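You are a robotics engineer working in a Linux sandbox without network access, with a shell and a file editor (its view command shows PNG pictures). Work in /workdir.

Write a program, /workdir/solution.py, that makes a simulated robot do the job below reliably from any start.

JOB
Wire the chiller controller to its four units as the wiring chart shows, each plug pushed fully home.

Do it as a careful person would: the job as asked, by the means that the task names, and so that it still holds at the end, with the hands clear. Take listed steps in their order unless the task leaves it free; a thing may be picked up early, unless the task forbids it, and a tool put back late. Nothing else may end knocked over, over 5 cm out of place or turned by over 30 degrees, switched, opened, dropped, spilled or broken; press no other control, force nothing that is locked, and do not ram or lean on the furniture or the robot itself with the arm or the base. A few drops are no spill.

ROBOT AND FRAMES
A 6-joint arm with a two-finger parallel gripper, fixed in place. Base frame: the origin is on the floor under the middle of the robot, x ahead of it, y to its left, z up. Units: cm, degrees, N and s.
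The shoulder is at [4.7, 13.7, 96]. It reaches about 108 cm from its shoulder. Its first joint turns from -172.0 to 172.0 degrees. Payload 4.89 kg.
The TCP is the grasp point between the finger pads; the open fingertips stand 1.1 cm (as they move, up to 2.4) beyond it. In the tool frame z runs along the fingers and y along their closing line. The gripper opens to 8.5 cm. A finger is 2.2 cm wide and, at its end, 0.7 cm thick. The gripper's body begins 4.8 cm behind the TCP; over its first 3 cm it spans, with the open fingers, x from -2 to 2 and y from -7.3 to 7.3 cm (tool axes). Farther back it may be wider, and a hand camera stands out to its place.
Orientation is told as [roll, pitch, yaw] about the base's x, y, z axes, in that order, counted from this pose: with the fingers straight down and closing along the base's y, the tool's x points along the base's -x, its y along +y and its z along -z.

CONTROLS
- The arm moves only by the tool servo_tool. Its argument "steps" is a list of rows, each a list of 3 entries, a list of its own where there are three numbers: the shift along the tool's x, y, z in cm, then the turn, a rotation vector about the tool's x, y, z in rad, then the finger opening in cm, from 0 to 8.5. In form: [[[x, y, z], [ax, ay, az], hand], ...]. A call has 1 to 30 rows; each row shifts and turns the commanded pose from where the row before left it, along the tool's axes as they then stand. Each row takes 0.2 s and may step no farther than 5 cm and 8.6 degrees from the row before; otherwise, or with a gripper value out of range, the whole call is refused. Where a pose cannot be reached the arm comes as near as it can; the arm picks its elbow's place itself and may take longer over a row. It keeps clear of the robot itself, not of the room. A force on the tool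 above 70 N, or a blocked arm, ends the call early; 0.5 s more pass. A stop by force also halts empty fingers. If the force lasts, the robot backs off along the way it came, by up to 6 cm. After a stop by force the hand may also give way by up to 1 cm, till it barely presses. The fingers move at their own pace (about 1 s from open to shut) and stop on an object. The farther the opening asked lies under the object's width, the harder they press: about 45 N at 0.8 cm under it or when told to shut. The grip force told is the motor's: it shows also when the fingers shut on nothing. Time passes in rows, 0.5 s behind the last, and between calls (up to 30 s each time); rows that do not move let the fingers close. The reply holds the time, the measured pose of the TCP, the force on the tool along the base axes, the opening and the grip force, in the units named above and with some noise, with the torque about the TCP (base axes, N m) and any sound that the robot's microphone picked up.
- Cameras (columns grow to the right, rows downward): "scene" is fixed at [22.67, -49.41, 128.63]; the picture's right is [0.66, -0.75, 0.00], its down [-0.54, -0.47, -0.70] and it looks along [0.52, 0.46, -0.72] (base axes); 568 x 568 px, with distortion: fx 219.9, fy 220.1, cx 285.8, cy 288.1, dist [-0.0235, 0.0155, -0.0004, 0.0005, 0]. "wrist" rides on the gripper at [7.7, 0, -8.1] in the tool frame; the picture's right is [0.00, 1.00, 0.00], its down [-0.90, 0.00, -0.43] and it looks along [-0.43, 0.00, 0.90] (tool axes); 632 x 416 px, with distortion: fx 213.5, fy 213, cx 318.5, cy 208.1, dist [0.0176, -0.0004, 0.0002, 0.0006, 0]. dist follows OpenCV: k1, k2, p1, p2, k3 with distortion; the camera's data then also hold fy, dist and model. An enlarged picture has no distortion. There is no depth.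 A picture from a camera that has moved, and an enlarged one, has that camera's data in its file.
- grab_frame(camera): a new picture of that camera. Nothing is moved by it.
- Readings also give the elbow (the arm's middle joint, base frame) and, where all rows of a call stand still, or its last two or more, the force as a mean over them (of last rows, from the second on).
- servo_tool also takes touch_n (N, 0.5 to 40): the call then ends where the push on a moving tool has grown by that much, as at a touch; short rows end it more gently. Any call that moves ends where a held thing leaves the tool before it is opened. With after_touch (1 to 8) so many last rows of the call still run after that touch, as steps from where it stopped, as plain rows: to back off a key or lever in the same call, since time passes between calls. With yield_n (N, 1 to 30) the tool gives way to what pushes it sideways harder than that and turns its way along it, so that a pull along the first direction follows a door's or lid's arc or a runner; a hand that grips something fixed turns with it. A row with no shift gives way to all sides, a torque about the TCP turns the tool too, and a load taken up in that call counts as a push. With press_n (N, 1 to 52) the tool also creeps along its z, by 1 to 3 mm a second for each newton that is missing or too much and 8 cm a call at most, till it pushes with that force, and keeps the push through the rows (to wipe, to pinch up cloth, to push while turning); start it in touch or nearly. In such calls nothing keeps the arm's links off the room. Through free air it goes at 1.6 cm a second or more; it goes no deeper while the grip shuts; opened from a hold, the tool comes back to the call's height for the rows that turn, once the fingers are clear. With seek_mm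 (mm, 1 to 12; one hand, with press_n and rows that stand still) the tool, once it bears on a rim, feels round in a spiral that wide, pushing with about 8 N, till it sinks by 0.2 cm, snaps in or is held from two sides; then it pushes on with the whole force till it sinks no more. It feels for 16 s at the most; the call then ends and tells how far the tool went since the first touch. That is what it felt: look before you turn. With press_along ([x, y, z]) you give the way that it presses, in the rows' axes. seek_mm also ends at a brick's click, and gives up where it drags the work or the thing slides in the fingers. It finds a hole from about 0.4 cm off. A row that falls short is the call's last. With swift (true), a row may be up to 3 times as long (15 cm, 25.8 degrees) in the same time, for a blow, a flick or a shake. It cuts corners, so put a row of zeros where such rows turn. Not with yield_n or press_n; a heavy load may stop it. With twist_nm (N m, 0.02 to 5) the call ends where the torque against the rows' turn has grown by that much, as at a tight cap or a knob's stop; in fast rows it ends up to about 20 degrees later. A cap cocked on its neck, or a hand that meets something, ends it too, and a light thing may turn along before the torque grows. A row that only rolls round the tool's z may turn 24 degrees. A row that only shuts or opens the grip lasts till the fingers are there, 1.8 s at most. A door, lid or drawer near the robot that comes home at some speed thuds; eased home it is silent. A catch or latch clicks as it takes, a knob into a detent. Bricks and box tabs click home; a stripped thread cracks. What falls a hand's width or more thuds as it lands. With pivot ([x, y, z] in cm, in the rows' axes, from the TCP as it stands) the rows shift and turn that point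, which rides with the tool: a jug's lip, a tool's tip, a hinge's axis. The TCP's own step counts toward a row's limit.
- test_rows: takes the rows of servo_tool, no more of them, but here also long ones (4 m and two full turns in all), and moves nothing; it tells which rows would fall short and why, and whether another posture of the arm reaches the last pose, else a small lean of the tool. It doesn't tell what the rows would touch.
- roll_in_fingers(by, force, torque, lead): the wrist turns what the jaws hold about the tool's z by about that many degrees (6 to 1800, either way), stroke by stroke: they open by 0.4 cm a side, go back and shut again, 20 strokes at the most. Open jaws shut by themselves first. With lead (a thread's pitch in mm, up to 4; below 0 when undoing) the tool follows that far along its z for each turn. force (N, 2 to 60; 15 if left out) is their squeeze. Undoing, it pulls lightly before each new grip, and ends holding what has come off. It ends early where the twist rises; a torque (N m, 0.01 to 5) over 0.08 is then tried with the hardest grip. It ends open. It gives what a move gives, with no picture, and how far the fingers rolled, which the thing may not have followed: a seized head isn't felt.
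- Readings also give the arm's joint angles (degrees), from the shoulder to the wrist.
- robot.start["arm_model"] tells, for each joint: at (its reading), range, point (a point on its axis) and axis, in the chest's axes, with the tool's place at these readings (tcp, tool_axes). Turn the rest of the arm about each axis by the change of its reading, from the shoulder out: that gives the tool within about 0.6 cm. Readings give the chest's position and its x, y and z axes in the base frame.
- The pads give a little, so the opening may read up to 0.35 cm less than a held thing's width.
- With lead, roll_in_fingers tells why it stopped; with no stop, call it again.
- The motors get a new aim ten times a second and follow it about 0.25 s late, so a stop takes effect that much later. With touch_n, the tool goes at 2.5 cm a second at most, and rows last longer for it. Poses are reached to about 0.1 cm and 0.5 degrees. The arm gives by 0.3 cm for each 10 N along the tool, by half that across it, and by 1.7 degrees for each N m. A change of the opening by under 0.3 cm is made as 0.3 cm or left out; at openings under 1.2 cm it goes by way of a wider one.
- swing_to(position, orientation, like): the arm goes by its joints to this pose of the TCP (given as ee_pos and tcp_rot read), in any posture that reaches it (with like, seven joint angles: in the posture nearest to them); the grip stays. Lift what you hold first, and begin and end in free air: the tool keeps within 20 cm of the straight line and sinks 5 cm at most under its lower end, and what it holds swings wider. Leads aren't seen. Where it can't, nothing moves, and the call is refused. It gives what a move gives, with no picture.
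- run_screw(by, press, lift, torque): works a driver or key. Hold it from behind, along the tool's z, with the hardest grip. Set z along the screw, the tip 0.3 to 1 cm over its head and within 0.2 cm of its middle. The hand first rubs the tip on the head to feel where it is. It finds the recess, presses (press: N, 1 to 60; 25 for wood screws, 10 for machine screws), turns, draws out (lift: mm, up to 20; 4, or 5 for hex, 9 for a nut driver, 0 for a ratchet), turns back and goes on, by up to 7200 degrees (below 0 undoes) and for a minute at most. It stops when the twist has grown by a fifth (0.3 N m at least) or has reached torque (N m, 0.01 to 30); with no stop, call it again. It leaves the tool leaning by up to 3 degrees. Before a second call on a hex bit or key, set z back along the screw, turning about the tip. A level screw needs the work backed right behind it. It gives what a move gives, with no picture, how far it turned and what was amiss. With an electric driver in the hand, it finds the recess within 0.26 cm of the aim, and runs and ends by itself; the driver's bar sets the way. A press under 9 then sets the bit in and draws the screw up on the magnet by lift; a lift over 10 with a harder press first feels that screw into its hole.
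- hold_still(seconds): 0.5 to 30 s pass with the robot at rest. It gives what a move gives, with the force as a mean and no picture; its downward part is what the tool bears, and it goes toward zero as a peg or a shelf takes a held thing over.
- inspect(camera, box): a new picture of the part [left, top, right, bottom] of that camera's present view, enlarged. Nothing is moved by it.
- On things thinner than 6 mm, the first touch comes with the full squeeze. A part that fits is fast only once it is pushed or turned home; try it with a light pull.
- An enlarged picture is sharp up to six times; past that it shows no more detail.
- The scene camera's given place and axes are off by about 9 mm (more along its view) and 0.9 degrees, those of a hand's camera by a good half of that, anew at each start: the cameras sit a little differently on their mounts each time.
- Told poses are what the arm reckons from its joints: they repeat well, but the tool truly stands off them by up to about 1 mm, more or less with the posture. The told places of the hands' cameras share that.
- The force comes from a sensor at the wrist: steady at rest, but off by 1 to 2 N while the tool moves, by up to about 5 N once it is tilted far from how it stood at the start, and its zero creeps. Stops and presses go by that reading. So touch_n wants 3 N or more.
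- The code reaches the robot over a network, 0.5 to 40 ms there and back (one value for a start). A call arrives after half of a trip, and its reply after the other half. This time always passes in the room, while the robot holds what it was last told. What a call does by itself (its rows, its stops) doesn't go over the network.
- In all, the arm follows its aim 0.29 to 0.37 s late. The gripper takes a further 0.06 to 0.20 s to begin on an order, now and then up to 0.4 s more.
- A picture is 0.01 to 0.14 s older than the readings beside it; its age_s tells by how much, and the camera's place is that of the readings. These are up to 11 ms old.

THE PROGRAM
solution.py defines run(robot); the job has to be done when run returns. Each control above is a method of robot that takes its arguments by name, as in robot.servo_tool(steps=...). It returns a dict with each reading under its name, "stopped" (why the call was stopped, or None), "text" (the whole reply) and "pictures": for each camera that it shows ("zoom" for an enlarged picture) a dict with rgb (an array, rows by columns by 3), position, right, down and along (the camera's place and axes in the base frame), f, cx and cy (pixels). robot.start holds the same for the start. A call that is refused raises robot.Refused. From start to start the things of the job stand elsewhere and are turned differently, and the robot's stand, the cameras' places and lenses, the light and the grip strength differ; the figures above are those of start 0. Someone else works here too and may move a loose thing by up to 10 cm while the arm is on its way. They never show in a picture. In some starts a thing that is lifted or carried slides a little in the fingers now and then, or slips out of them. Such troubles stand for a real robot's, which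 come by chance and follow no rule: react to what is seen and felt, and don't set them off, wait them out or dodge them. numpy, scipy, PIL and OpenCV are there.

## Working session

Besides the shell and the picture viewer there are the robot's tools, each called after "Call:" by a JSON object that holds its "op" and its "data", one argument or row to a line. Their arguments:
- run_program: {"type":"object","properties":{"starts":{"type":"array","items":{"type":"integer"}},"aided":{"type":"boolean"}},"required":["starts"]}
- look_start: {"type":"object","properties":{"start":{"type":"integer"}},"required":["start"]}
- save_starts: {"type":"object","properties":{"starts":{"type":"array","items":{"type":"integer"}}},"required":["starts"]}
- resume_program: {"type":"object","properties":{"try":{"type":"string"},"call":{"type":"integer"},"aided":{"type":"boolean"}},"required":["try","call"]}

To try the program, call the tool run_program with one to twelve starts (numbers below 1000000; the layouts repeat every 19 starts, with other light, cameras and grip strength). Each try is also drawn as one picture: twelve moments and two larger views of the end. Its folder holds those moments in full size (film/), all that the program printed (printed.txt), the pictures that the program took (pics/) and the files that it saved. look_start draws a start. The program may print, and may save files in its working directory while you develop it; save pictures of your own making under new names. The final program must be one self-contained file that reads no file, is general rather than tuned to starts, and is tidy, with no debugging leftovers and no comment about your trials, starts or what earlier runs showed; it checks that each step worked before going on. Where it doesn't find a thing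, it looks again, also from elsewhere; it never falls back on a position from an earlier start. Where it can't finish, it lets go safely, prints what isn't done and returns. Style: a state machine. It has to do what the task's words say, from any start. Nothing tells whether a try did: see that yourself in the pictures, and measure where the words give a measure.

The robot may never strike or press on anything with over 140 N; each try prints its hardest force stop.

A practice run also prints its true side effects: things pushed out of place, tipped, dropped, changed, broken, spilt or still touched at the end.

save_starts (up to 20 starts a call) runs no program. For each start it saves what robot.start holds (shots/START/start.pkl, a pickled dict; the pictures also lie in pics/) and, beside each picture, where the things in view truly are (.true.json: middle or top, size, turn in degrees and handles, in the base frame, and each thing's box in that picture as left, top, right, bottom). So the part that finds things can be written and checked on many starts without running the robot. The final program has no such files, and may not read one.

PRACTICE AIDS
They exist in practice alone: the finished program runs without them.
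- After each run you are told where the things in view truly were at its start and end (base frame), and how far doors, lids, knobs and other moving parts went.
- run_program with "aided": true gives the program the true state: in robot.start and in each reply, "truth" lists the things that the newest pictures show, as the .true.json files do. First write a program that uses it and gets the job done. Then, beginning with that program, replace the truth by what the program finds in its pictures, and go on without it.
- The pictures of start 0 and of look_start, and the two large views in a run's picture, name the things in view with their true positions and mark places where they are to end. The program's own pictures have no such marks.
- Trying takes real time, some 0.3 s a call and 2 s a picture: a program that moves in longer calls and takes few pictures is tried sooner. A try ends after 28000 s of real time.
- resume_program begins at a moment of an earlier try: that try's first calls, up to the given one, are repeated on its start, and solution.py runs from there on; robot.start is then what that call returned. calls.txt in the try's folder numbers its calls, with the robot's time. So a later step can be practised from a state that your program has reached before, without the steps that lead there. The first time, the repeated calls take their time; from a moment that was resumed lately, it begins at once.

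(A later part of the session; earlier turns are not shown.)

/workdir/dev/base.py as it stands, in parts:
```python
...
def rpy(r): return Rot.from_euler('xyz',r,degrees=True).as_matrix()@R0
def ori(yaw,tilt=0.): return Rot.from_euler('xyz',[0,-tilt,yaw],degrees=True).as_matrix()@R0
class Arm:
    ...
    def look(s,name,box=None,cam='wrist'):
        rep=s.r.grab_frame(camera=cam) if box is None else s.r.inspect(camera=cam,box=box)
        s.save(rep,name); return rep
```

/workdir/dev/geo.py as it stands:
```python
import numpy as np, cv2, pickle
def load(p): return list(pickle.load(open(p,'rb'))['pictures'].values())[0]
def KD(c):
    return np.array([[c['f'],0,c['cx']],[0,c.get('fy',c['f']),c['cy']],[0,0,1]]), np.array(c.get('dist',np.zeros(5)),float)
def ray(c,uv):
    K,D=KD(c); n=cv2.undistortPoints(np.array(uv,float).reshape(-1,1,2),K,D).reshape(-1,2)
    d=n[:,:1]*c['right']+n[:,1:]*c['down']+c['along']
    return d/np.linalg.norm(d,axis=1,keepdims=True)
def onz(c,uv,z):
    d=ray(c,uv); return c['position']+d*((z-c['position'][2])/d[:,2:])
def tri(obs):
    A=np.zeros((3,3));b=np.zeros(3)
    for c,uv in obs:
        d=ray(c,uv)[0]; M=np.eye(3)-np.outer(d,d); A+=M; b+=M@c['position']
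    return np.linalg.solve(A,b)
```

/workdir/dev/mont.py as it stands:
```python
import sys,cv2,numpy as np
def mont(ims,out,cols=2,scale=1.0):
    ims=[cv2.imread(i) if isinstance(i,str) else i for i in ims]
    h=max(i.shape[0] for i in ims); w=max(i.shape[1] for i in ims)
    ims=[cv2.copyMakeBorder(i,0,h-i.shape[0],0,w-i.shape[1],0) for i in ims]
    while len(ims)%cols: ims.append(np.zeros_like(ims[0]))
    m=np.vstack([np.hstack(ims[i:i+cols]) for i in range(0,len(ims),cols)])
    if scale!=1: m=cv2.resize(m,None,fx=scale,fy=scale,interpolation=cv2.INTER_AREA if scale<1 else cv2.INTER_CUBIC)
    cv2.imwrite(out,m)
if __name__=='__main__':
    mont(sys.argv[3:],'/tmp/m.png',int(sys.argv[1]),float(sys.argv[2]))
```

View /tmp/m.png

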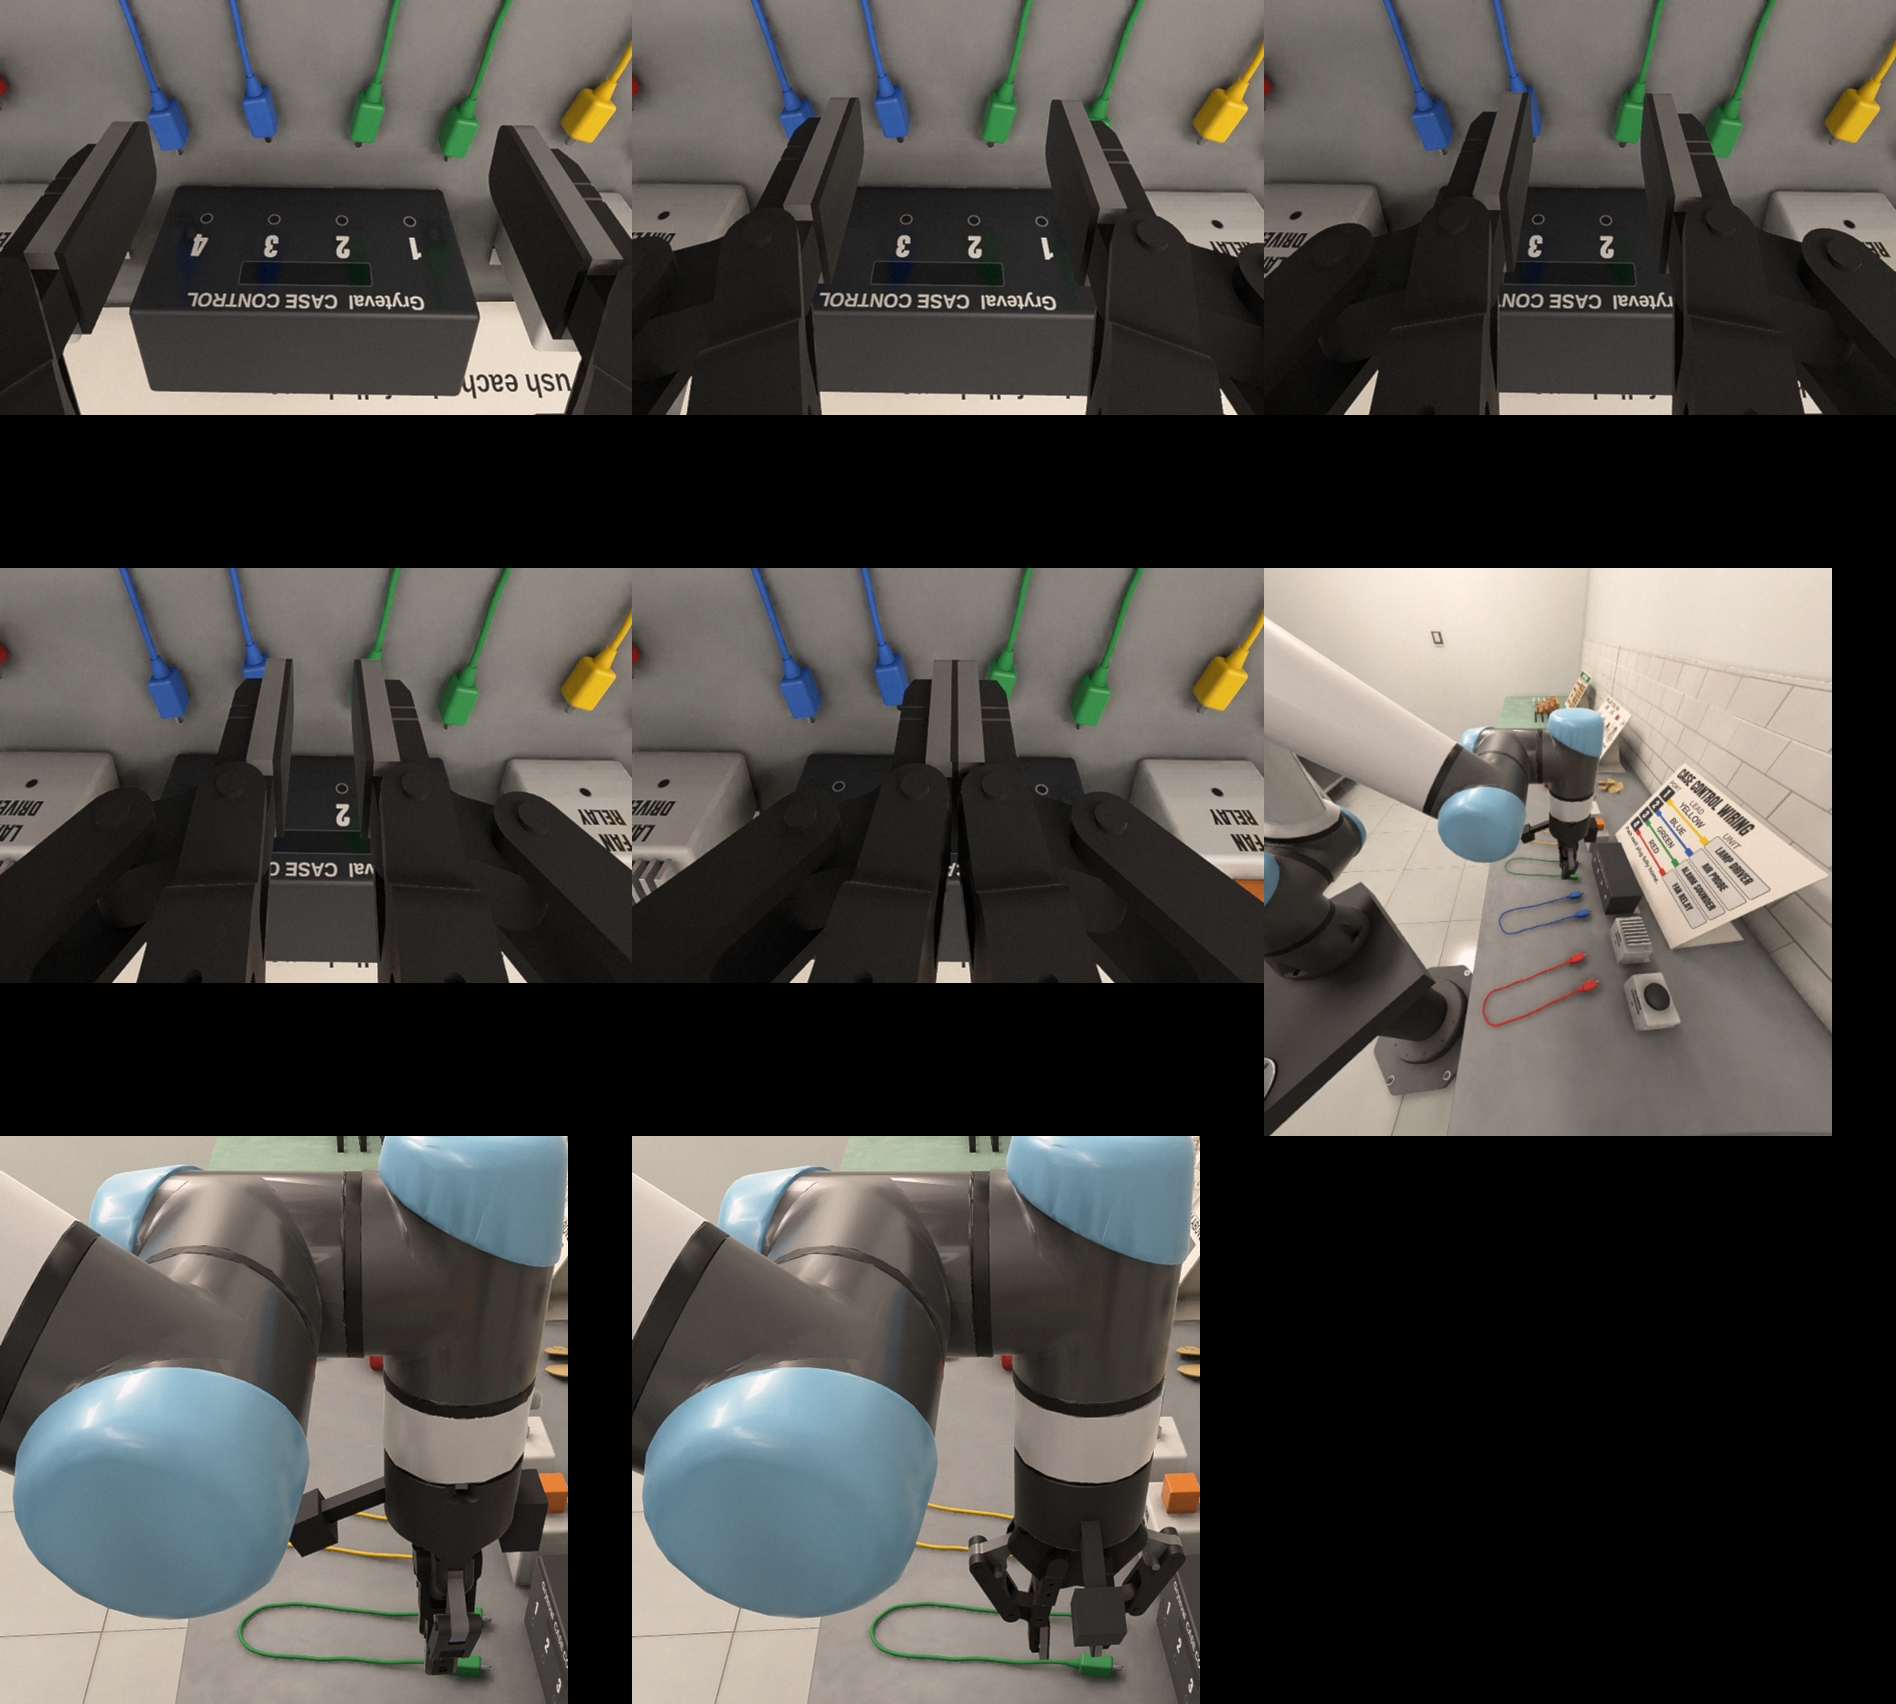

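```bash
cd /workdir; cat >> dev/base.py <<'EOF'
def show(tag,r): print(tag,r['clock'],r['ee_pos'],r['tcp_rot'],'F',r['force'],'T',r['ft_torque'],r['width'],r['gripper_force'],r['stopped'],[ (k,v) for k,v in r.items() if k not in ('stopped', 'text', 'clock', 'ee_pos', 'tcp_rot', 'force', 'ft_torque', 'width', 'gripper_force', 'joint angles', 'elbow', "joints allow a turn about the tool's z of", 'chest position', 'chest axes', 'truth', 'pictures')])
class Arm2(Arm):
    def __init__(s,robot):
        super().__init__(robot); s.sync()
    def sync(s): s.cp=np.array(s.last['ee_pos'],float); s.cR=rpy(s.last['tcp_rot'])
    @property
    def p(s): return s.cp
    @property
    def R(s): return s.cR
    @property
    def mp(s): return np.array(s.last['ee_pos'],float)
    def go(s,p,R,grip=None,step=4.5,**kw):
        r=super().go(p,R,grip,step,**kw); s.cp=np.array(p,float); s.cR=R
        if r['stopped']: s.sync()
        return r
    def hand(s,w):
        s.grip=w; s.last=s.r.servo_tool(steps=[[[0,0,0],[0,0,0],w]]*2); return s.last
CAMP=np.array([7.7,0,-8.1]); CAMA=np.array([-.4300,0,.9028])
def aim(target,yaw,tilt,dist):
    R=ori(yaw,tilt); return np.array(target)-R@(CAMP+CAMA*dist),R
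def zbox(z,cu=318,cv=208):
    w,h=632/z/2,416/z/2
    return [int(cu-w),int(cv-h),int(cu+w),int(cv+h)]
EOF
cat dev/base.py > solution.py; cat >> solution.py <<'EOF'
def run(robot):
    a=Arm2(robot)
    a.go([55,-25,104],ori(-45))
    C=np.array([61.6,-34.8,77])
    i=0
    for yaw,tilt,d,z in [(-45,20,26,3),(-80,20,26,3),(-10,20,26,3),(-45,40,26,3),(-45,0,26,3),(-45,20,21,2.4)]:
        p,R=aim(C,yaw,tilt,d); show('v',a.go(p,R)); a.look(f'c{i}',zbox(z)); i+=1
    U=np.array([.707,.707,0])
    for u in [-30,-18,18,30]:
        p,R=aim(C+U*u,-45,20,26); show('v',a.go(p,R)); a.look(f'c{i}',zbox(3)); i+=1
    p,R=aim(C+[0,0,14]+np.array([.707,-.707,0])*18,-45,50,45); show('v',a.go(p,R)); a.look('chart'); a.look('chartz',zbox(2.2,318,190))
    a.go([52,-20,92],ori(-55,20),grip=3.5)
    R=ori(-55,20); P=np.array([58.9,-27.0,74.85]); 
    T=P-R[:,2]*1.55
    a.go(T+[0,0,6],R); a.look('pre',zbox(3,318,230))
    show('down',a.go(T,R,step=1.5,touch_n=8)); a.look('at',zbox(4,318,255))
    show('shut',a.hand(0)); a.look('held',zbox(5,318,255))
    show('up',a.go(T+[0,0,4],R)); a.look('held2',zbox(5,318,255)); a.look('held2w'); a.look('s',[270,260,370,360],cam='scene')
    print(a.last['truth'])
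EOF
```

```text
(no output)
```

Call:
{"op": "run_program", "data": {
  "starts": [0],
  "aided": true
}}

```text
start 0: the program ran to its end; ended at 34 s after 35 calls; force stops 0; side effects: cc green lead b is still touched; picture: runs/005_start0/film.png
truly, at the start (base frame, cm): red lead middle [27.8, -38.6, 74.3]; red plug middle [40.5, -42.1, 74.8], turned -119.0 degrees; red plug middle [37.6, -47.4, 74.8], turned -119.0 degrees; blue lead middle [41.8, -26.9, 74.3]; blue plug middle [54.0, -31.5, 74.8], turned -124.0 degrees; blue plug middle [50.7, -36.5, 74.8], turned -124.0 degrees; yellow lead middle [65.1, -4.3, 74.3]; yellow plug middle [73.7, -14.1, 74.8], turned -152.0 degrees; yellow plug middle [68.4, -17.0, 74.8], turned -152.0 degrees; green lead middle [54.2, -14.8, 74.3]; green plug middle [63.9, -23.6, 74.8], turned -145.0 degrees; green plug middle [58.9, -27.0, 74.8], turned -145.0 degrees
truly, at the end (base frame, cm): red lead middle [27.8, -38.6, 74.3]; red plug middle [40.5, -42.1, 74.8], turned -119.0 degrees; red plug middle [37.6, -47.4, 74.8], turned -119.0 degrees; blue lead middle [41.8, -26.9, 74.3]; blue plug middle [54.0, -31.5, 74.8], turned -124.0 degrees; blue plug middle [50.7, -36.5, 74.8], turned -124.0 degrees; yellow lead middle [65.1, -4.3, 74.3]; yellow plug middle [73.7, -14.1, 74.8], turned -152.0 degrees; yellow plug middle [68.4, -17.0, 74.8], turned -152.0 degrees; green lead middle [54.2, -15.0, 75.3]; green plug middle [63.9, -23.6, 74.8], turned -145.0 degrees; green plug middle [58.9, -27.0, 78.6], turned -144.0 degrees; wiring chart middle [78.3, -48.7, 87.3], turned -132.0 degrees
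 -54.9] F [-0.5, -0.9, 0.0] T [0.04, -0.11, 0.0] 3.47 0.1 stopped in row 4: the force on the tool changed by as much as was asked; the commanded pose now lies on the row's line, as far along as the tool got [('stopped in row 4', "the force on the tool changed by as much as was asked; the commanded pose now lies on the row's line, as far along as the tool got")]
shut 32.7 [58.58, -26.51, 76.53] [0.1, -20.2, -54.9] F [-0.5, -0.3, 1.8] T [0.0, -0.13, -0.03] 1.6 44.6 None [('mean force', [-0.49, -0.6, 1.23])]
up 33.6 [58.61, -26.58, 80.24] [0.0, -19.7, -54.9] F [-0.5, -0.4, -0.9] T [0.01, -0.11, -0.03] 1.6 44.4 None []
[{'name': 'red lead', 'centre': [27.8, -38.6, 74.3], 'corners': [[21.9, -32.5, 74.2], [19.5, -36.3, 74.2], [35.5, -46.2, 74.8], [38.4, -41.0, 74.8]], 'top_z': 74.8}, {'name': 'red plug', 'centre': [40.5, -42.1, 74.8], 'size': [1.6, 1.7, 5.2], 'yaw': -119.0, 'tilt': 90, 'foot_top_z': [74.0, 75.7]}, {'name': 'red plug', 'centre': [37.6, -47.4, 74.8], 'size': [1.6, 1.7, 5.2], 'yaw': -119.0, 'tilt': 90, 'foot_top_z': [74.0, 75.7]}, {'name': 'blue lead', 'centre': [41.8, -26.9, 74.3], 'corners': [[36.4, -20.3, 74.2], [33.8, -24.8, 74.2], [48.7, -35.2, 74.8], [52.0, -30.2, 74.8]], 'top_z': 74.8}, {'name': 'blue plug', 'centre': [54.0, -31.5, 74.8], 'size': [1.6, 1.7, 5.2], 'yaw': -124.0, 'tilt': 90, 'foot_top_z': [74.0, 75.7]}, {'name': 'blue plug', 'centre': [50.7, -36.5, 74.8], 'size': [1.6, 1.7, 5.2], 'yaw': -124.0, 'tilt': 90, 'foot_top_z': [74.0, 75.7]}, {'name': 'yellow lead', 'centre': [65.1, -4.3, 74.3], 'corners': [[59.3, 1.6, 74.2], [67.3, -14.9, 74.8], [72.6, -12.0, 74.8], [63.8, 3.9, 74.2]], 'top_z': 74.8}, {'name': 'yellow plug', 'centre': [73.7, -14.1, 74.8], 'size': [1.6, 1.7, 5.2], 'yaw': -152.0, 'tilt': 90, 'foot_top_z': [74.0, 75.7]}, {'name': 'yellow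 plug', 'centre': [68.4, -17.0, 74.8], 'size': [1.6, 1.7, 5.2], 'yaw': -152.0, 'tilt': 90, 'foot_top_z': [74.0, 75.7]}, {'name': 'green lead', 'centre': [54.2, -15.0, 75.3], 'corners': [[47.8, -10.0, 74.4], [57.6, -25.1, 78.6], [62.5, -21.6, 74.9], [51.8, -7.4, 74.2]], 'top_z': 78.6}, {'name': 'green plug', 'centre': [63.9, -23.6, 74.8], 'size': [1.6, 1.7, 5.2], 'yaw': -145.0, 'tilt': 90, 'foot_top_z': [74.0, 75.7]}, {'name': 'green plug', 'centre': [58.9, -27.0, 78.6], 'size': [1.6, 1.7, 5.2], 'yaw': -144.0, 'tilt': 89, 'foot_top_z': [77.7, 79.4]}, {'name': 'wiring chart', 'centre': [78.3, -48.7, 87.3], 'size': [42.0, 19.3, 26.5], 'yaw': -132.0, 'tilt': 0, 'foot_top_z': [74.0, 100.5]}]
```

```bash
cd /workdir; grep -v '^\[{' runs/005_start0/printed.txt | cut -c1-150; python3 dev/mont.py 3 1 $(ls runs/005_start0/pics/*.png | tail -n 8) $(ls runs/005_start0/pics/*.png | head -n 12 | tail -n 1)
```

```text
v 4.4 [55.55, -28.76, 90.21] [0.1, -19.9, -45.1] F [0.3, -0.1, -1.1] T [-0.06, -0.03, -0.06] 8.51 0.1 None []
v 6.1 [60.15, -26.36, 90.18] [0.1, -19.9, -80.1] F [-0.1, -0.4, -0.8] T [-0.01, -0.07, -0.04] 8.51 0.0 None []
v 8.6 [53.21, -33.31, 90.22] [0.0, -20.0, -9.9] F [0.2, -0.9, -0.9] T [0.09, -0.04, -0.01] 8.51 0.0 None []
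v 10.5 [52.75, -25.86, 86.46] [0.3, -39.8, -45.2] F [-0.2, -2.0, -1.0] T [0.07, -0.13, 0.03] 8.51 0.0 None []
v 12.4 [59.13, -32.31, 92.36] [0.0, 0.0, -45.2] F [0.2, 0.1, -0.2] T [-0.02, 0.02, -0.01] 8.51 0.1 None []
v 13.7 [58.07, -31.26, 86.65] [0.1, -19.7, -45.1] F [0.1, -0.9, -0.8] T [0.05, -0.04, -0.03] 8.51 0.1 None []
v 15.8 [34.3, -49.99, 90.09] [0.3, -19.9, -45.1] F [0.1, -0.3, 0.0] T [0.01, 0.0, -0.05] 8.51 0.0 None []
v 17.1 [42.84, -41.52, 90.16] [-0.2, -19.9, -45.0] F [-0.1, -1.1, -1.0] T [0.09, -0.07, -0.02] 8.51 0.0 None []
v 20.4 [68.26, -16.08, 90.19] [-0.1, -19.8, -44.9] F [-0.3, -1.2, -0.6] T [0.1, -0.1, -0.01] 8.51 0.1 None []
v 21.7 [76.71, -7.59, 90.16] [-0.3, -19.7, -44.9] F [0.1, -0.4, -1.2] T [-0.02, -0.06, -0.04] 8.51 0.2 None []
v 24.9 [51.4, -24.59, 102.88] [0.1, -49.8, -45.3] F [0.1, -0.9, -1.5] T [-0.12, -0.15, -0.09] 8.51 0.0 None []
down 31.0 [58.56, -26.52, 76.45] [0.1, -20.2, -54.9] F [-0.5, -0.9, 0.0] T [0.04, -0.11, 0.0] 3.47 0.1 stopped in row 4: the force on the tool changed
shut 32.7 [58.58, -26.51, 76.53] [0.1, -20.2, -54.9] F [-0.5, -0.3, 1.8] T [0.0, -0.13, -0.03] 1.6 44.6 None [('mean force', [-0.49, -0.6, 1.23])]
up 33.6 [58.61, -26.58, 80.24] [0.0, -19.7, -54.9] F [-0.5, -0.4, -0.9] T [0.01, -0.11, -0.03] 1.6 44.4 None []
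```

View /tmp/m.png

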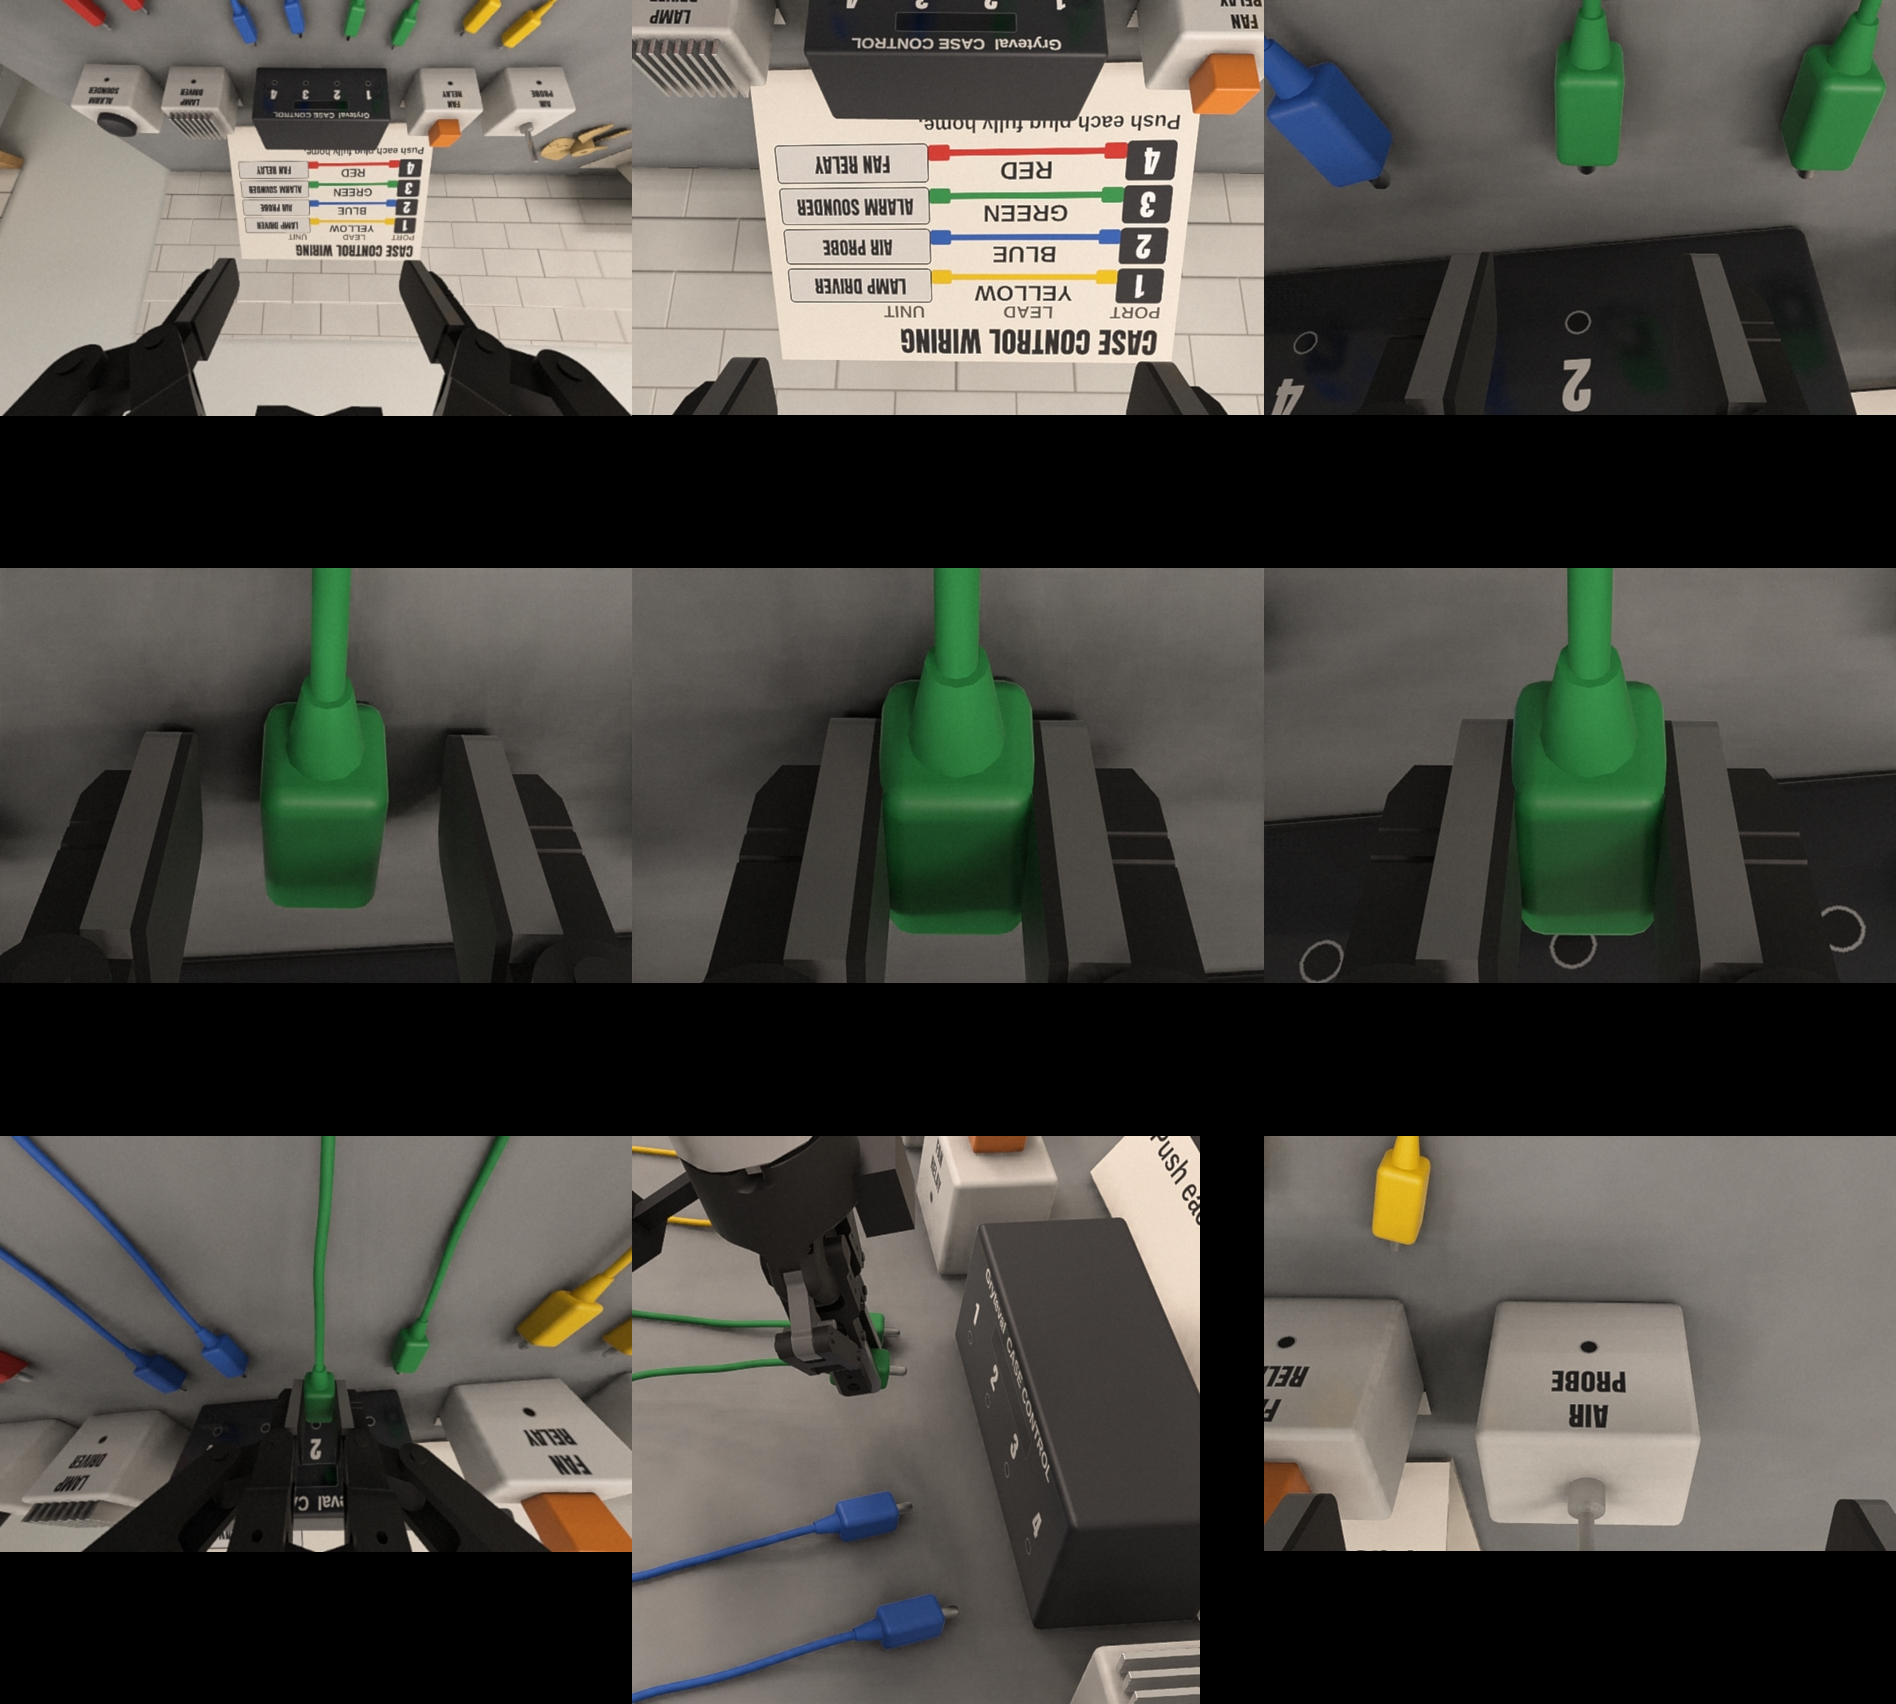

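```bash
cd /workdir; cat > dev/cal0.py <<'EOF'
import sys; sys.path.insert(0,'dev')
from geo import *
from mont import mont
from scipy.spatial.transform import Rotation as Rot
from scipy.optimize import least_squares
np.set_printoptions(precision=3,suppress=True,linewidth=150)
class Cam:
    def __init__(s,c,d=np.zeros(6)):
        s.c=c; A=np.column_stack([c['right'],c['down'],c['along']]); u,_,vt=np.linalg.svd(A); A=u@vt
        s.A=A@Rot.from_rotvec(d[3:]).as_matrix(); s.p=c['position']+A@d[:3]
        s.K,s.D=KD(c); s.rgb=c['rgb']
    def proj(s,P):
        q=(np.asarray(P)-s.p)@s.A; x=q[...,0]/q[...,2]; y=q[...,1]/q[...,2]
        k1,k2,p1,p2,k3=s.D; r=x*x+y*y; g=1+k1*r+k2*r*r
        xd=x*g+2*p1*x*y+p2*(r+2*x*x); yd=y*g+p1*(r+2*y*y)+2*p2*x*y
        return np.stack([s.K[0,0]*xd+s.K[0,2],s.K[1,1]*yd+s.K[1,2]],-1)
    def patch(s,o,ex,ey,w,h,res):
        xs=np.arange(-w,w+res/2,res); ys=np.arange(-h,h+res/2,res)
        P=o+xs[None,:,None]*ex+ys[:,None,None]*ey
        uv=s.proj(P).astype(np.float32)
        return cv2.remap(s.rgb,uv[...,0],uv[...,1],cv2.INTER_CUBIC),P
if __name__=='__main__':
    cams=[load(f'runs/005_start0/c{i}.pkl') for i in range(10)]
    C=np.array([61.6,-34.8,77]); U=np.array([.707,.707,0]); Z=np.array([0,0,1.])
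    S=[C+U*u for u in (6.75,2.25,-2.25,-6.75,-30,-18,18,30)]
    res=.02
    r=np.hypot(*np.mgrid[-30:31,-30:31])*res
    T=[np.exp(-((r-.36)/.05)**2).astype(np.float32),(1/(1+np.exp(-(r-.33)/.02))).astype(np.float32)]
    obs=[];tiles=[]
    for i,c in enumerate(cams):
        cam=Cam(c)
        for j,s in enumerate(S):
            uv=cam.proj(s)
            if not(25<uv[0]<607 and 25<uv[1]<390): continue
            im,P=cam.patch(s,-U,-Z,1.6,1.6,res)
            g=im.mean(2).astype(np.float32); m=cv2.matchTemplate(g,T[j>3],cv2.TM_CCOEFF_NORMED)
            y,x=np.unravel_index(m.argmax(),m.shape)
            if m.max()<.6 or min(x,y)<1 or max(x,y)>m.shape[0]-2: continue
            dx=(m[y,x-1]-m[y,x+1])/(2*(m[y,x-1]-2*m[y,x]+m[y,x+1])); dy=(m[y-1,x]-m[y+1,x])/(2*(m[y-1,x]-2*m[y,x]+m[y+1,x]))
            Q=P[y+30,x+30]-U*dx*res-Z*dy*res
            obs.append((i,j,cam.proj(Q))); tiles.append(im[y:y+61,x:x+61,::-1]); print(i,j,round(m.max(),2),end='; ')
    mont(tiles,'/tmp/m.png',10,2)
    def f(x):
        cs=[Cam(c,x[:6]) for c in cams]; Q=x[6:].reshape(-1,3)
        return np.concatenate([cs[i].proj(Q[j])-uv for i,j,uv in obs])
    s=least_squares(f,np.r_[np.zeros(6),np.ravel(S)])
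    print('\n',s.x[:3],np.degrees(s.x[3:6]),'rms',s.fun.std()); Q=s.x[6:].reshape(-1,3); print(Q)
    cov=np.linalg.pinv(s.jac.T@s.jac)*s.fun.var(); print(np.sqrt(np.diag(cov))[:9])
    u=Q[0]-Q[3]; u/=np.linalg.norm(u); n=np.cross(u,Z); print(np.degrees(np.arctan2(n[1],n[0])),(Q-Q[:4].mean(0))@np.column_stack([u,n,Z]))
    print(s.fun.reshape(-1,2).T)
    np.savez('/tmp/cal0.npz',d=s.x[:6],Q=Q)
EOF
python3 dev/cal0.py
```

```text
0 0 0.95; 0 1 0.94; 0 2 0.94; 0 3 0.93; 1 0 0.93; 1 1 0.91; 1 2 0.91; 1 3 0.9; 2 0 0.92; 2 1 0.92; 2 2 0.91; 2 3 0.91; 2 6 0.64; 3 0 0.94; 3 1 0.92; 3 2 0.94; 3 3 0.92; 4 0 0.91; 4 1 0.91; 4 2 0.91; 4 3 0.88; 5 0 0.93; 5 1 0.92; 5 2 0.91; 5 3 0.92; 6 4 0.99; 7 3 0.94; 7 4 0.99; 7 5 0.99; 8 0 0.92; 8 6 0.99; 9 6 0.99; 9 7 0.99; 
 [ 0.12  -0.269  0.482] [ 0.564 -0.219 -0.883] rms 0.281360909371982
[[  65.858  -29.646   76.883]
 [  62.755  -32.748   76.893]
 [  59.65   -35.853   76.899]
 [  56.545  -38.958   76.912]
 [  40.061  -55.556   76.846]
 [-137.614  138.077  340.445]
 [  73.909  -21.605   76.854]
 [ 254.243 -185.22  -168.361]]
[0.023 0.029 0.017 0.001 0.001 0.    0.01  0.01  0.019]
-45.00407573151962 [[   6.585    0.      -0.014]
 [   2.196   -0.      -0.003]
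 [  -2.195    0.       0.003]
 [  -6.586    0.       0.015]
 [ -29.978    0.082   -0.051]
 [ -19.289 -262.472  263.548]
 [  17.963    0.006   -0.042]
 [  30.338  243.213 -245.258]]
[[-0.411 -0.33  -0.245 -0.166  0.191  0.031  0.032 -0.033 -0.125 -0.02   0.025  0.097  0.191  0.677  0.542  0.46   0.452 -0.417 -0.302 -0.216 -0.11
   0.187  0.087 -0.045 -0.153 -0.004 -0.143  0.005  0.    -0.196 -0.349  0.259 -0.   ]
 [-0.208 -0.198 -0.244 -0.225 -0.425 -0.298 -0.241 -0.133 -0.545 -0.385 -0.224 -0.    -0.005  0.63   0.572  0.422  0.369  0.386  0.326  0.294  0.248
  -0.057 -0.024 -0.029 -0.011  0.196 -0.226 -0.197  0.     0.148  0.428 -0.371 -0.   ]]
```

View /tmp/m.png

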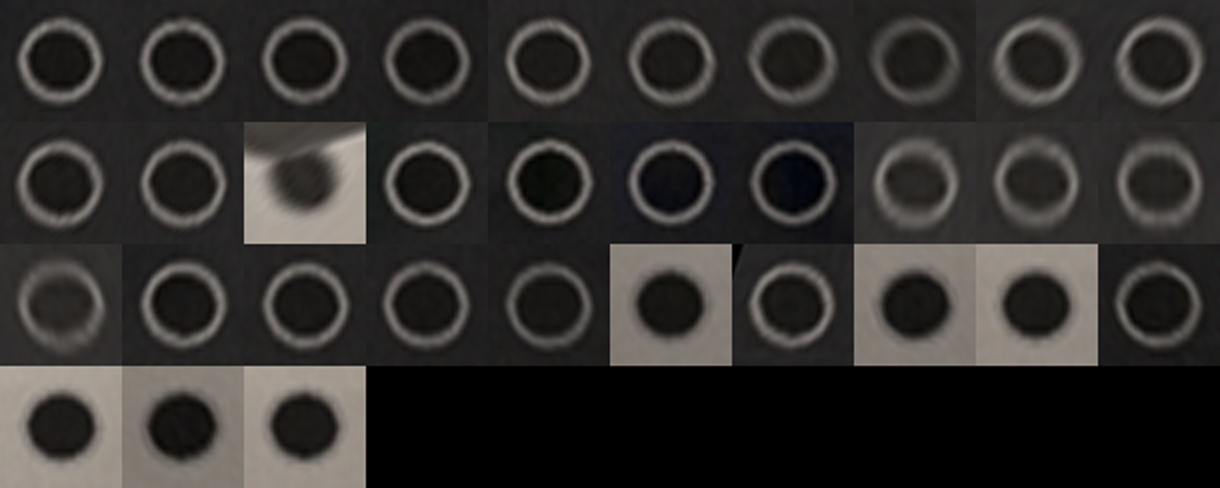

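```bash
cd /workdir; cat dev/base.py > solution.py; cat >> solution.py <<'EOF'
def pl(r,name='green plug'): print('   ',[(t['centre'],t['yaw'],t['tilt']) for t in r['truth'] if t['name']==name])
def run(robot):
    a=Arm2(robot)
    a.go([55,-25,104],ori(-45))
    P=np.array([58.9,-27.0,74.85]); Z=np.array([0,0,1.])
    p,R=aim(P,-55,-25,22); a.go(p+Z*10,R); show('v',a.go(p,R)); a.hand(8.5); a.look('top',zbox(6))
    p,R=aim(P,-125,20,22); a.go(p+Z*8,R); show('v',a.go(p,R)); a.hand(8.5); a.look('side',zbox(6))
    a.go([52,-20,92],ori(-55,20),grip=3.5)
    R=ori(-55,20); ax=np.array([np.cos(np.radians(-55)),np.sin(np.radians(-55)),0])
    T=P+Z*1.9-ax*0.75
    a.go(T+[0,0,6],R)
    show('down',a.go(T,R,step=1.5))
    show('shut',a.hand(0)); T=a.mp; pl(a.look('held',zbox(5,318,255)))
    a.go(T+[0,0,3],R)
    S=np.array([59.65,-35.853,76.899]); N=np.array([.7071,-.7071,0]); R=ori(-45,20)
    off=Z*(T[2]-74.85)-N*(2.6+0.75)
    for d in [3,1.5,0.5]:
        a.go(S+off-N*d,R); show(f'pre{d}',a.hand(0)); print('want',S+off-N*d); pl(a.look(f'pre{d}',zbox(5,318,265)))
    for d in np.arange(-0.1,1.6,0.1):
        r=a.go(S+off+N*d,R); print(round(d,1),((a.mp-S-off)@np.array([N,np.cross(Z,N),Z]).T).round(2),(np.array(r['force'])@np.array([N,np.cross(Z,N),Z]).T).round(1),end=' '); show('',r)
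        if abs(np.array(r['force'])@N)>45: break
    pl(a.look('in',zbox(5,318,265)))
    a.look('s',[290,280,360,350],cam='scene')
    show('open',a.hand(2.8))
    a.go(a.p+Z*6-N*2,R); pl(a.look('after',zbox(3,318,200)))
    a.go([55,-25,104],ori(-45)); a.look('end')
EOF
```

```text
(no output)
```

Call:
{"op": "run_program", "data": {
  "starts": [0],
  "aided": true
}}

```text
start 0: the program ran to its end; ended at 46 s after 48 calls; force stops 0; side effects: none; picture: runs/006_start0/film.png
truly, at the start (base frame, cm): red lead middle [27.8, -38.6, 74.3]; red plug middle [40.5, -42.1, 74.8], turned -119.0 degrees; red plug middle [37.6, -47.4, 74.8], turned -119.0 degrees; blue lead middle [41.8, -26.9, 74.3]; blue plug middle [54.0, -31.5, 74.8], turned -124.0 degrees; blue plug middle [50.7, -36.5, 74.8], turned -124.0 degrees; yellow lead middle [65.1, -4.3, 74.3]; yellow plug middle [73.7, -14.1, 74.8], turned -152.0 degrees; yellow plug middle [68.4, -17.0, 74.8], turned -152.0 degrees; green lead middle [54.2, -14.8, 74.3]; green plug middle [63.9, -23.6, 74.8], turned -145.0 degrees; green plug middle [58.9, -27.0, 74.8], turned -145.0 degrees
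truly, at the end (base frame, cm): red lead middle [27.8, -38.6, 74.3]; red plug middle [40.5, -42.1, 74.8], turned -119.0 degrees; red plug middle [37.6, -47.4, 74.8], turned -119.0 degrees; blue lead middle [41.8, -26.9, 74.3]; blue plug middle [54.0, -31.5, 74.8], turned -124.0 degrees; blue plug middle [50.7, -36.5, 74.8], turned -124.0 degrees; yellow lead middle [65.1, -4.3, 74.3]; yellow plug middle [73.7, -14.1, 74.8], turned -152.0 degrees; yellow plug middle [68.4, -17.0, 74.8], turned -152.0 degrees; green lead middle [51.5, -21.4, 74.8]; green plug middle [63.9, -23.7, 74.8], turned -134.0 degrees; green plug middle [58.5, -34.8, 77.0], turned -135.0 degrees; wiring chart middle [78.3, -48.7, 87.3], turned -132.0 degrees
.1] F [-0.9, -0.1, -0.7] T [-0.04, -0.16, -0.02] 1.6 44.1 None []
0.2 [ 0.15  0.03 -0.09] [-2.3 -2.1  0. ]  29.5 [57.41, -33.57, 78.66] [0.0, -20.0, -45.1] F [-3.1, 0.1, 0.0] T [0.03, -0.05, -0.07] 1.6 44.8 None []
0.3 [ 0.19  0.01 -0.05] [-2.3 -1.5  0.4]  30.4 [57.42, -33.61, 78.7] [0.0, -20.0, -45.1] F [-2.7, 0.6, 0.4] T [0.06, -0.06, -0.04] 1.6 44.9 None []
0.4 [ 0.29 -0.05  0.09] [-3.3 -2.5  2. ]  31.3 [57.45, -33.72, 78.84] [0.0, -20.1, -45.1] F [-4.1, 0.5, 2.0] T [0.06, -0.08, -0.07] 1.6 44.7 None []
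0.5 [ 0.34 -0.04  0.1 ] [-5.6 -2.9  2.4]  32.1 [57.49, -33.75, 78.85] [-0.1, -19.9, -45.2] F [-6.0, 1.9, 2.4] T [0.05, 0.04, -0.12] 1.6 44.5 None []
0.6 [ 0.36 -0.05  0.09] [-7.4 -3.5  4.2]  33.0 [57.5, -33.77, 78.84] [-0.1, -20.0, -45.2] F [-7.7, 2.8, 4.2] T [0.01, -0.05, -0.1] 1.6 44.7 None []
0.7 [ 0.4  -0.02  0.11] [-9.5 -3.4  3.3]  33.9 [57.55, -33.78, 78.86] [-0.1, -19.7, -45.2] F [-9.1, 4.3, 3.3] T [0.07, 0.01, -0.1] 1.6 45.0 None []
0.8 [ 0.51 -0.04  0.08] [-10.5  -3.7   5. ]  34.8 [57.61, -33.87, 78.83] [-0.1, -19.9, -45.2] F [-10.0, 4.8, 5.0] T [0.04, -0.08, -0.08] 1.6 44.7 None []
0.9 [ 0.51 -0.04  0.08] [-10.3  -3.8   5.1]  35.7 [57.61, -33.87, 78.83] [-0.1, -19.9, -45.2] F [-10.0, 4.6, 5.1] T [0.07, -0.08, -0.07] 1.6 44.8 None []
1.0 [ 0.54 -0.03  0.1 ] [-12.3  -3.7   4.1]  36.5 [57.64, -33.89, 78.85] [-0.1, -19.6, -45.2] F [-11.3, 6.1, 4.1] T [0.12, 0.01, -0.08] 1.6 44.4 None []
1.1 [ 0.6  -0.02  0.11] [-15.   -3.5   6. ]  37.4 [57.69, -33.92, 78.86] [-0.1, -19.7, -45.2] F [-13.1, 8.1, 6.0] T [0.08, 0.0, -0.08] 1.6 45.4 None []
1.2 [ 0.61 -0.02  0.12] [-15.7  -3.7   4.5]  38.3 [57.7, -33.93, 78.87] [-0.1, -19.5, -45.2] F [-13.7, 8.5, 4.5] T [0.14, 0.03, -0.08] 1.6 44.7 None []
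1.3 [ 0.67 -0.02  0.12] [-18.2  -3.8   6.7]  39.2 [57.74, -33.97, 78.87] [-0.1, -19.5, -45.2] F [-15.6, 10.2, 6.7] T [0.14, -0.01, -0.07] 1.6 44.7 None []
1.4 [ 0.99 -0.03  0.12] [-12.1  -3.    3.6]  40.1 [57.96, -34.2, 78.87] [-0.1, -19.6, -45.1] F [-10.7, 6.4, 3.6] T [0.09, 0.02, -0.08] 1.6 45.2 None [('heard', 'snap')]
1.5 [ 1.01 -0.03  0.12] [-12.4  -3.5   3.8]  41.0 [57.98, -34.22, 78.87] [-0.1, -19.6, -45.1] F [-11.3, 6.3, 3.8] T [0.1, 0.01, -0.08] 1.6 44.6 None []
    [([63.9, -23.7, 74.8], -134.0, 90), ([58.5, -34.8, 77.0], -135.0, 90)]
open 43.1 [57.98, -34.22, 78.86] [-0.1, -19.6, -45.1] F [-0.5, -0.4, -0.3] T [0.01, -0.09, -0.03] 2.75 0.1 None [('mean force', [-0.58, -0.55, -0.34])]
    [([63.9, -23.7, 74.8], -134.0, 90), ([58.5, -34.8, 77.0], -135.0, 90)]
```

```bash
cd /workdir; head -18 runs/006_start0/printed.txt | cut -c1-170; python3 dev/mont.py 3 0.8 $(ls runs/006_start0/pics/*.png | tail -n +3 | grep -v xx | sed -n '1,2p;4,10p')
```

```text
v 5.8 [60.87, -29.66, 86.17] [-0.2, 25.2, -55.0] F [0.2, 0.6, 0.6] T [-0.08, 0.03, 0.1] 8.51 0.0 None []
v 10.9 [62.16, -22.26, 85.22] [0.0, -19.9, -125.0] F [0.0, 0.8, -0.3] T [-0.14, -0.02, 0.02] 8.51 0.1 None []
down 17.2 [58.5, -26.35, 76.7] [0.0, -20.0, -55.1] F [-0.2, -0.7, -0.8] T [0.03, -0.08, -0.02] 3.47 0.2 None []
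shut 18.9 [58.5, -26.35, 76.7] [0.0, -20.0, -55.1] F [-0.2, -0.6, -0.9] T [0.03, -0.07, -0.03] 1.6 44.8 None [('mean force', [-0.3, -0.59, -0.64])]
    [([63.9, -23.6, 74.8], -145.0, 90), ([58.9, -27.0, 74.9], -145.0, 90)]
pre3 22.0 [55.18, -31.29, 78.72] [0.1, -20.0, -45.1] F [0.4, -0.2, -0.7] T [-0.02, 0.02, -0.06] 1.6 44.5 None [('mean force', [0.4, -0.35, -0.58])]
want [ 55.159915 -31.362915  78.749   ]
    [([63.9, -23.6, 74.8], -141.0, 90), ([55.7, -31.8, 76.8], -135.0, 90)]
pre1.5 24.0 [56.24, -32.41, 78.64] [0.1, -20.0, -45.1] F [-0.4, -0.7, -0.6] T [0.06, -0.09, -0.01] 1.6 45.1 None [('mean force', [-0.48, -0.65, -0.69])]
want [ 56.220565 -32.423565  78.749   ]
    [([63.9, -23.6, 74.8], -139.0, 90), ([56.8, -32.9, 76.8], -135.0, 90)]
pre0.5 26.0 [56.97, -33.1, 78.65] [0.1, -20.0, -45.1] F [-0.4, -0.4, -1.1] T [0.0, -0.13, -0.02] 1.6 44.6 None [('mean force', [-0.36, -0.33, -0.92])]
want [ 56.927665 -33.130665  78.749   ]
    [([63.9, -23.7, 74.8], -137.0, 90), ([57.5, -33.6, 76.8], -135.0, 90)]
-0.1 [-0.1   0.02 -0.09] [-0.1 -0.6 -0.9]  26.9 [57.22, -33.4, 78.66] [0.1, -20.0, -45.1] F [-0.5, -0.4, -0.9] T [0.0, -0.13, -0.03] 1.6 45.0 None []
0.0 [ 0.02  0.04 -0.09] [-0.1 -1.  -0.4]  27.8 [57.32, -33.47, 78.66] [0.1, -20.0, -45.1] F [-0.8, -0.6, -0.4] T [0.03, -0.14, -0.01] 1.6 45.2 None []
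0.1 [ 0.12  0.01 -0.09] [-0.6 -0.7 -0.7]  28.6 [57.37, -33.56, 78.66] [0.1, -20.0, -45.1] F [-0.9, -0.1, -0.7] T [-0.04, -0.16, -0.02] 1.6 44.1 None []
0.2 [ 0.15  0.03 -0.09] [-2.3 -2.1  0. ]  29.5 [57.41, -33.57, 78.66] [0.0, -20.0, -45.1] F [-3.1, 0.1, 0.0] T [0.03, -0.05, -0.07] 1.6 44.8 None []
```

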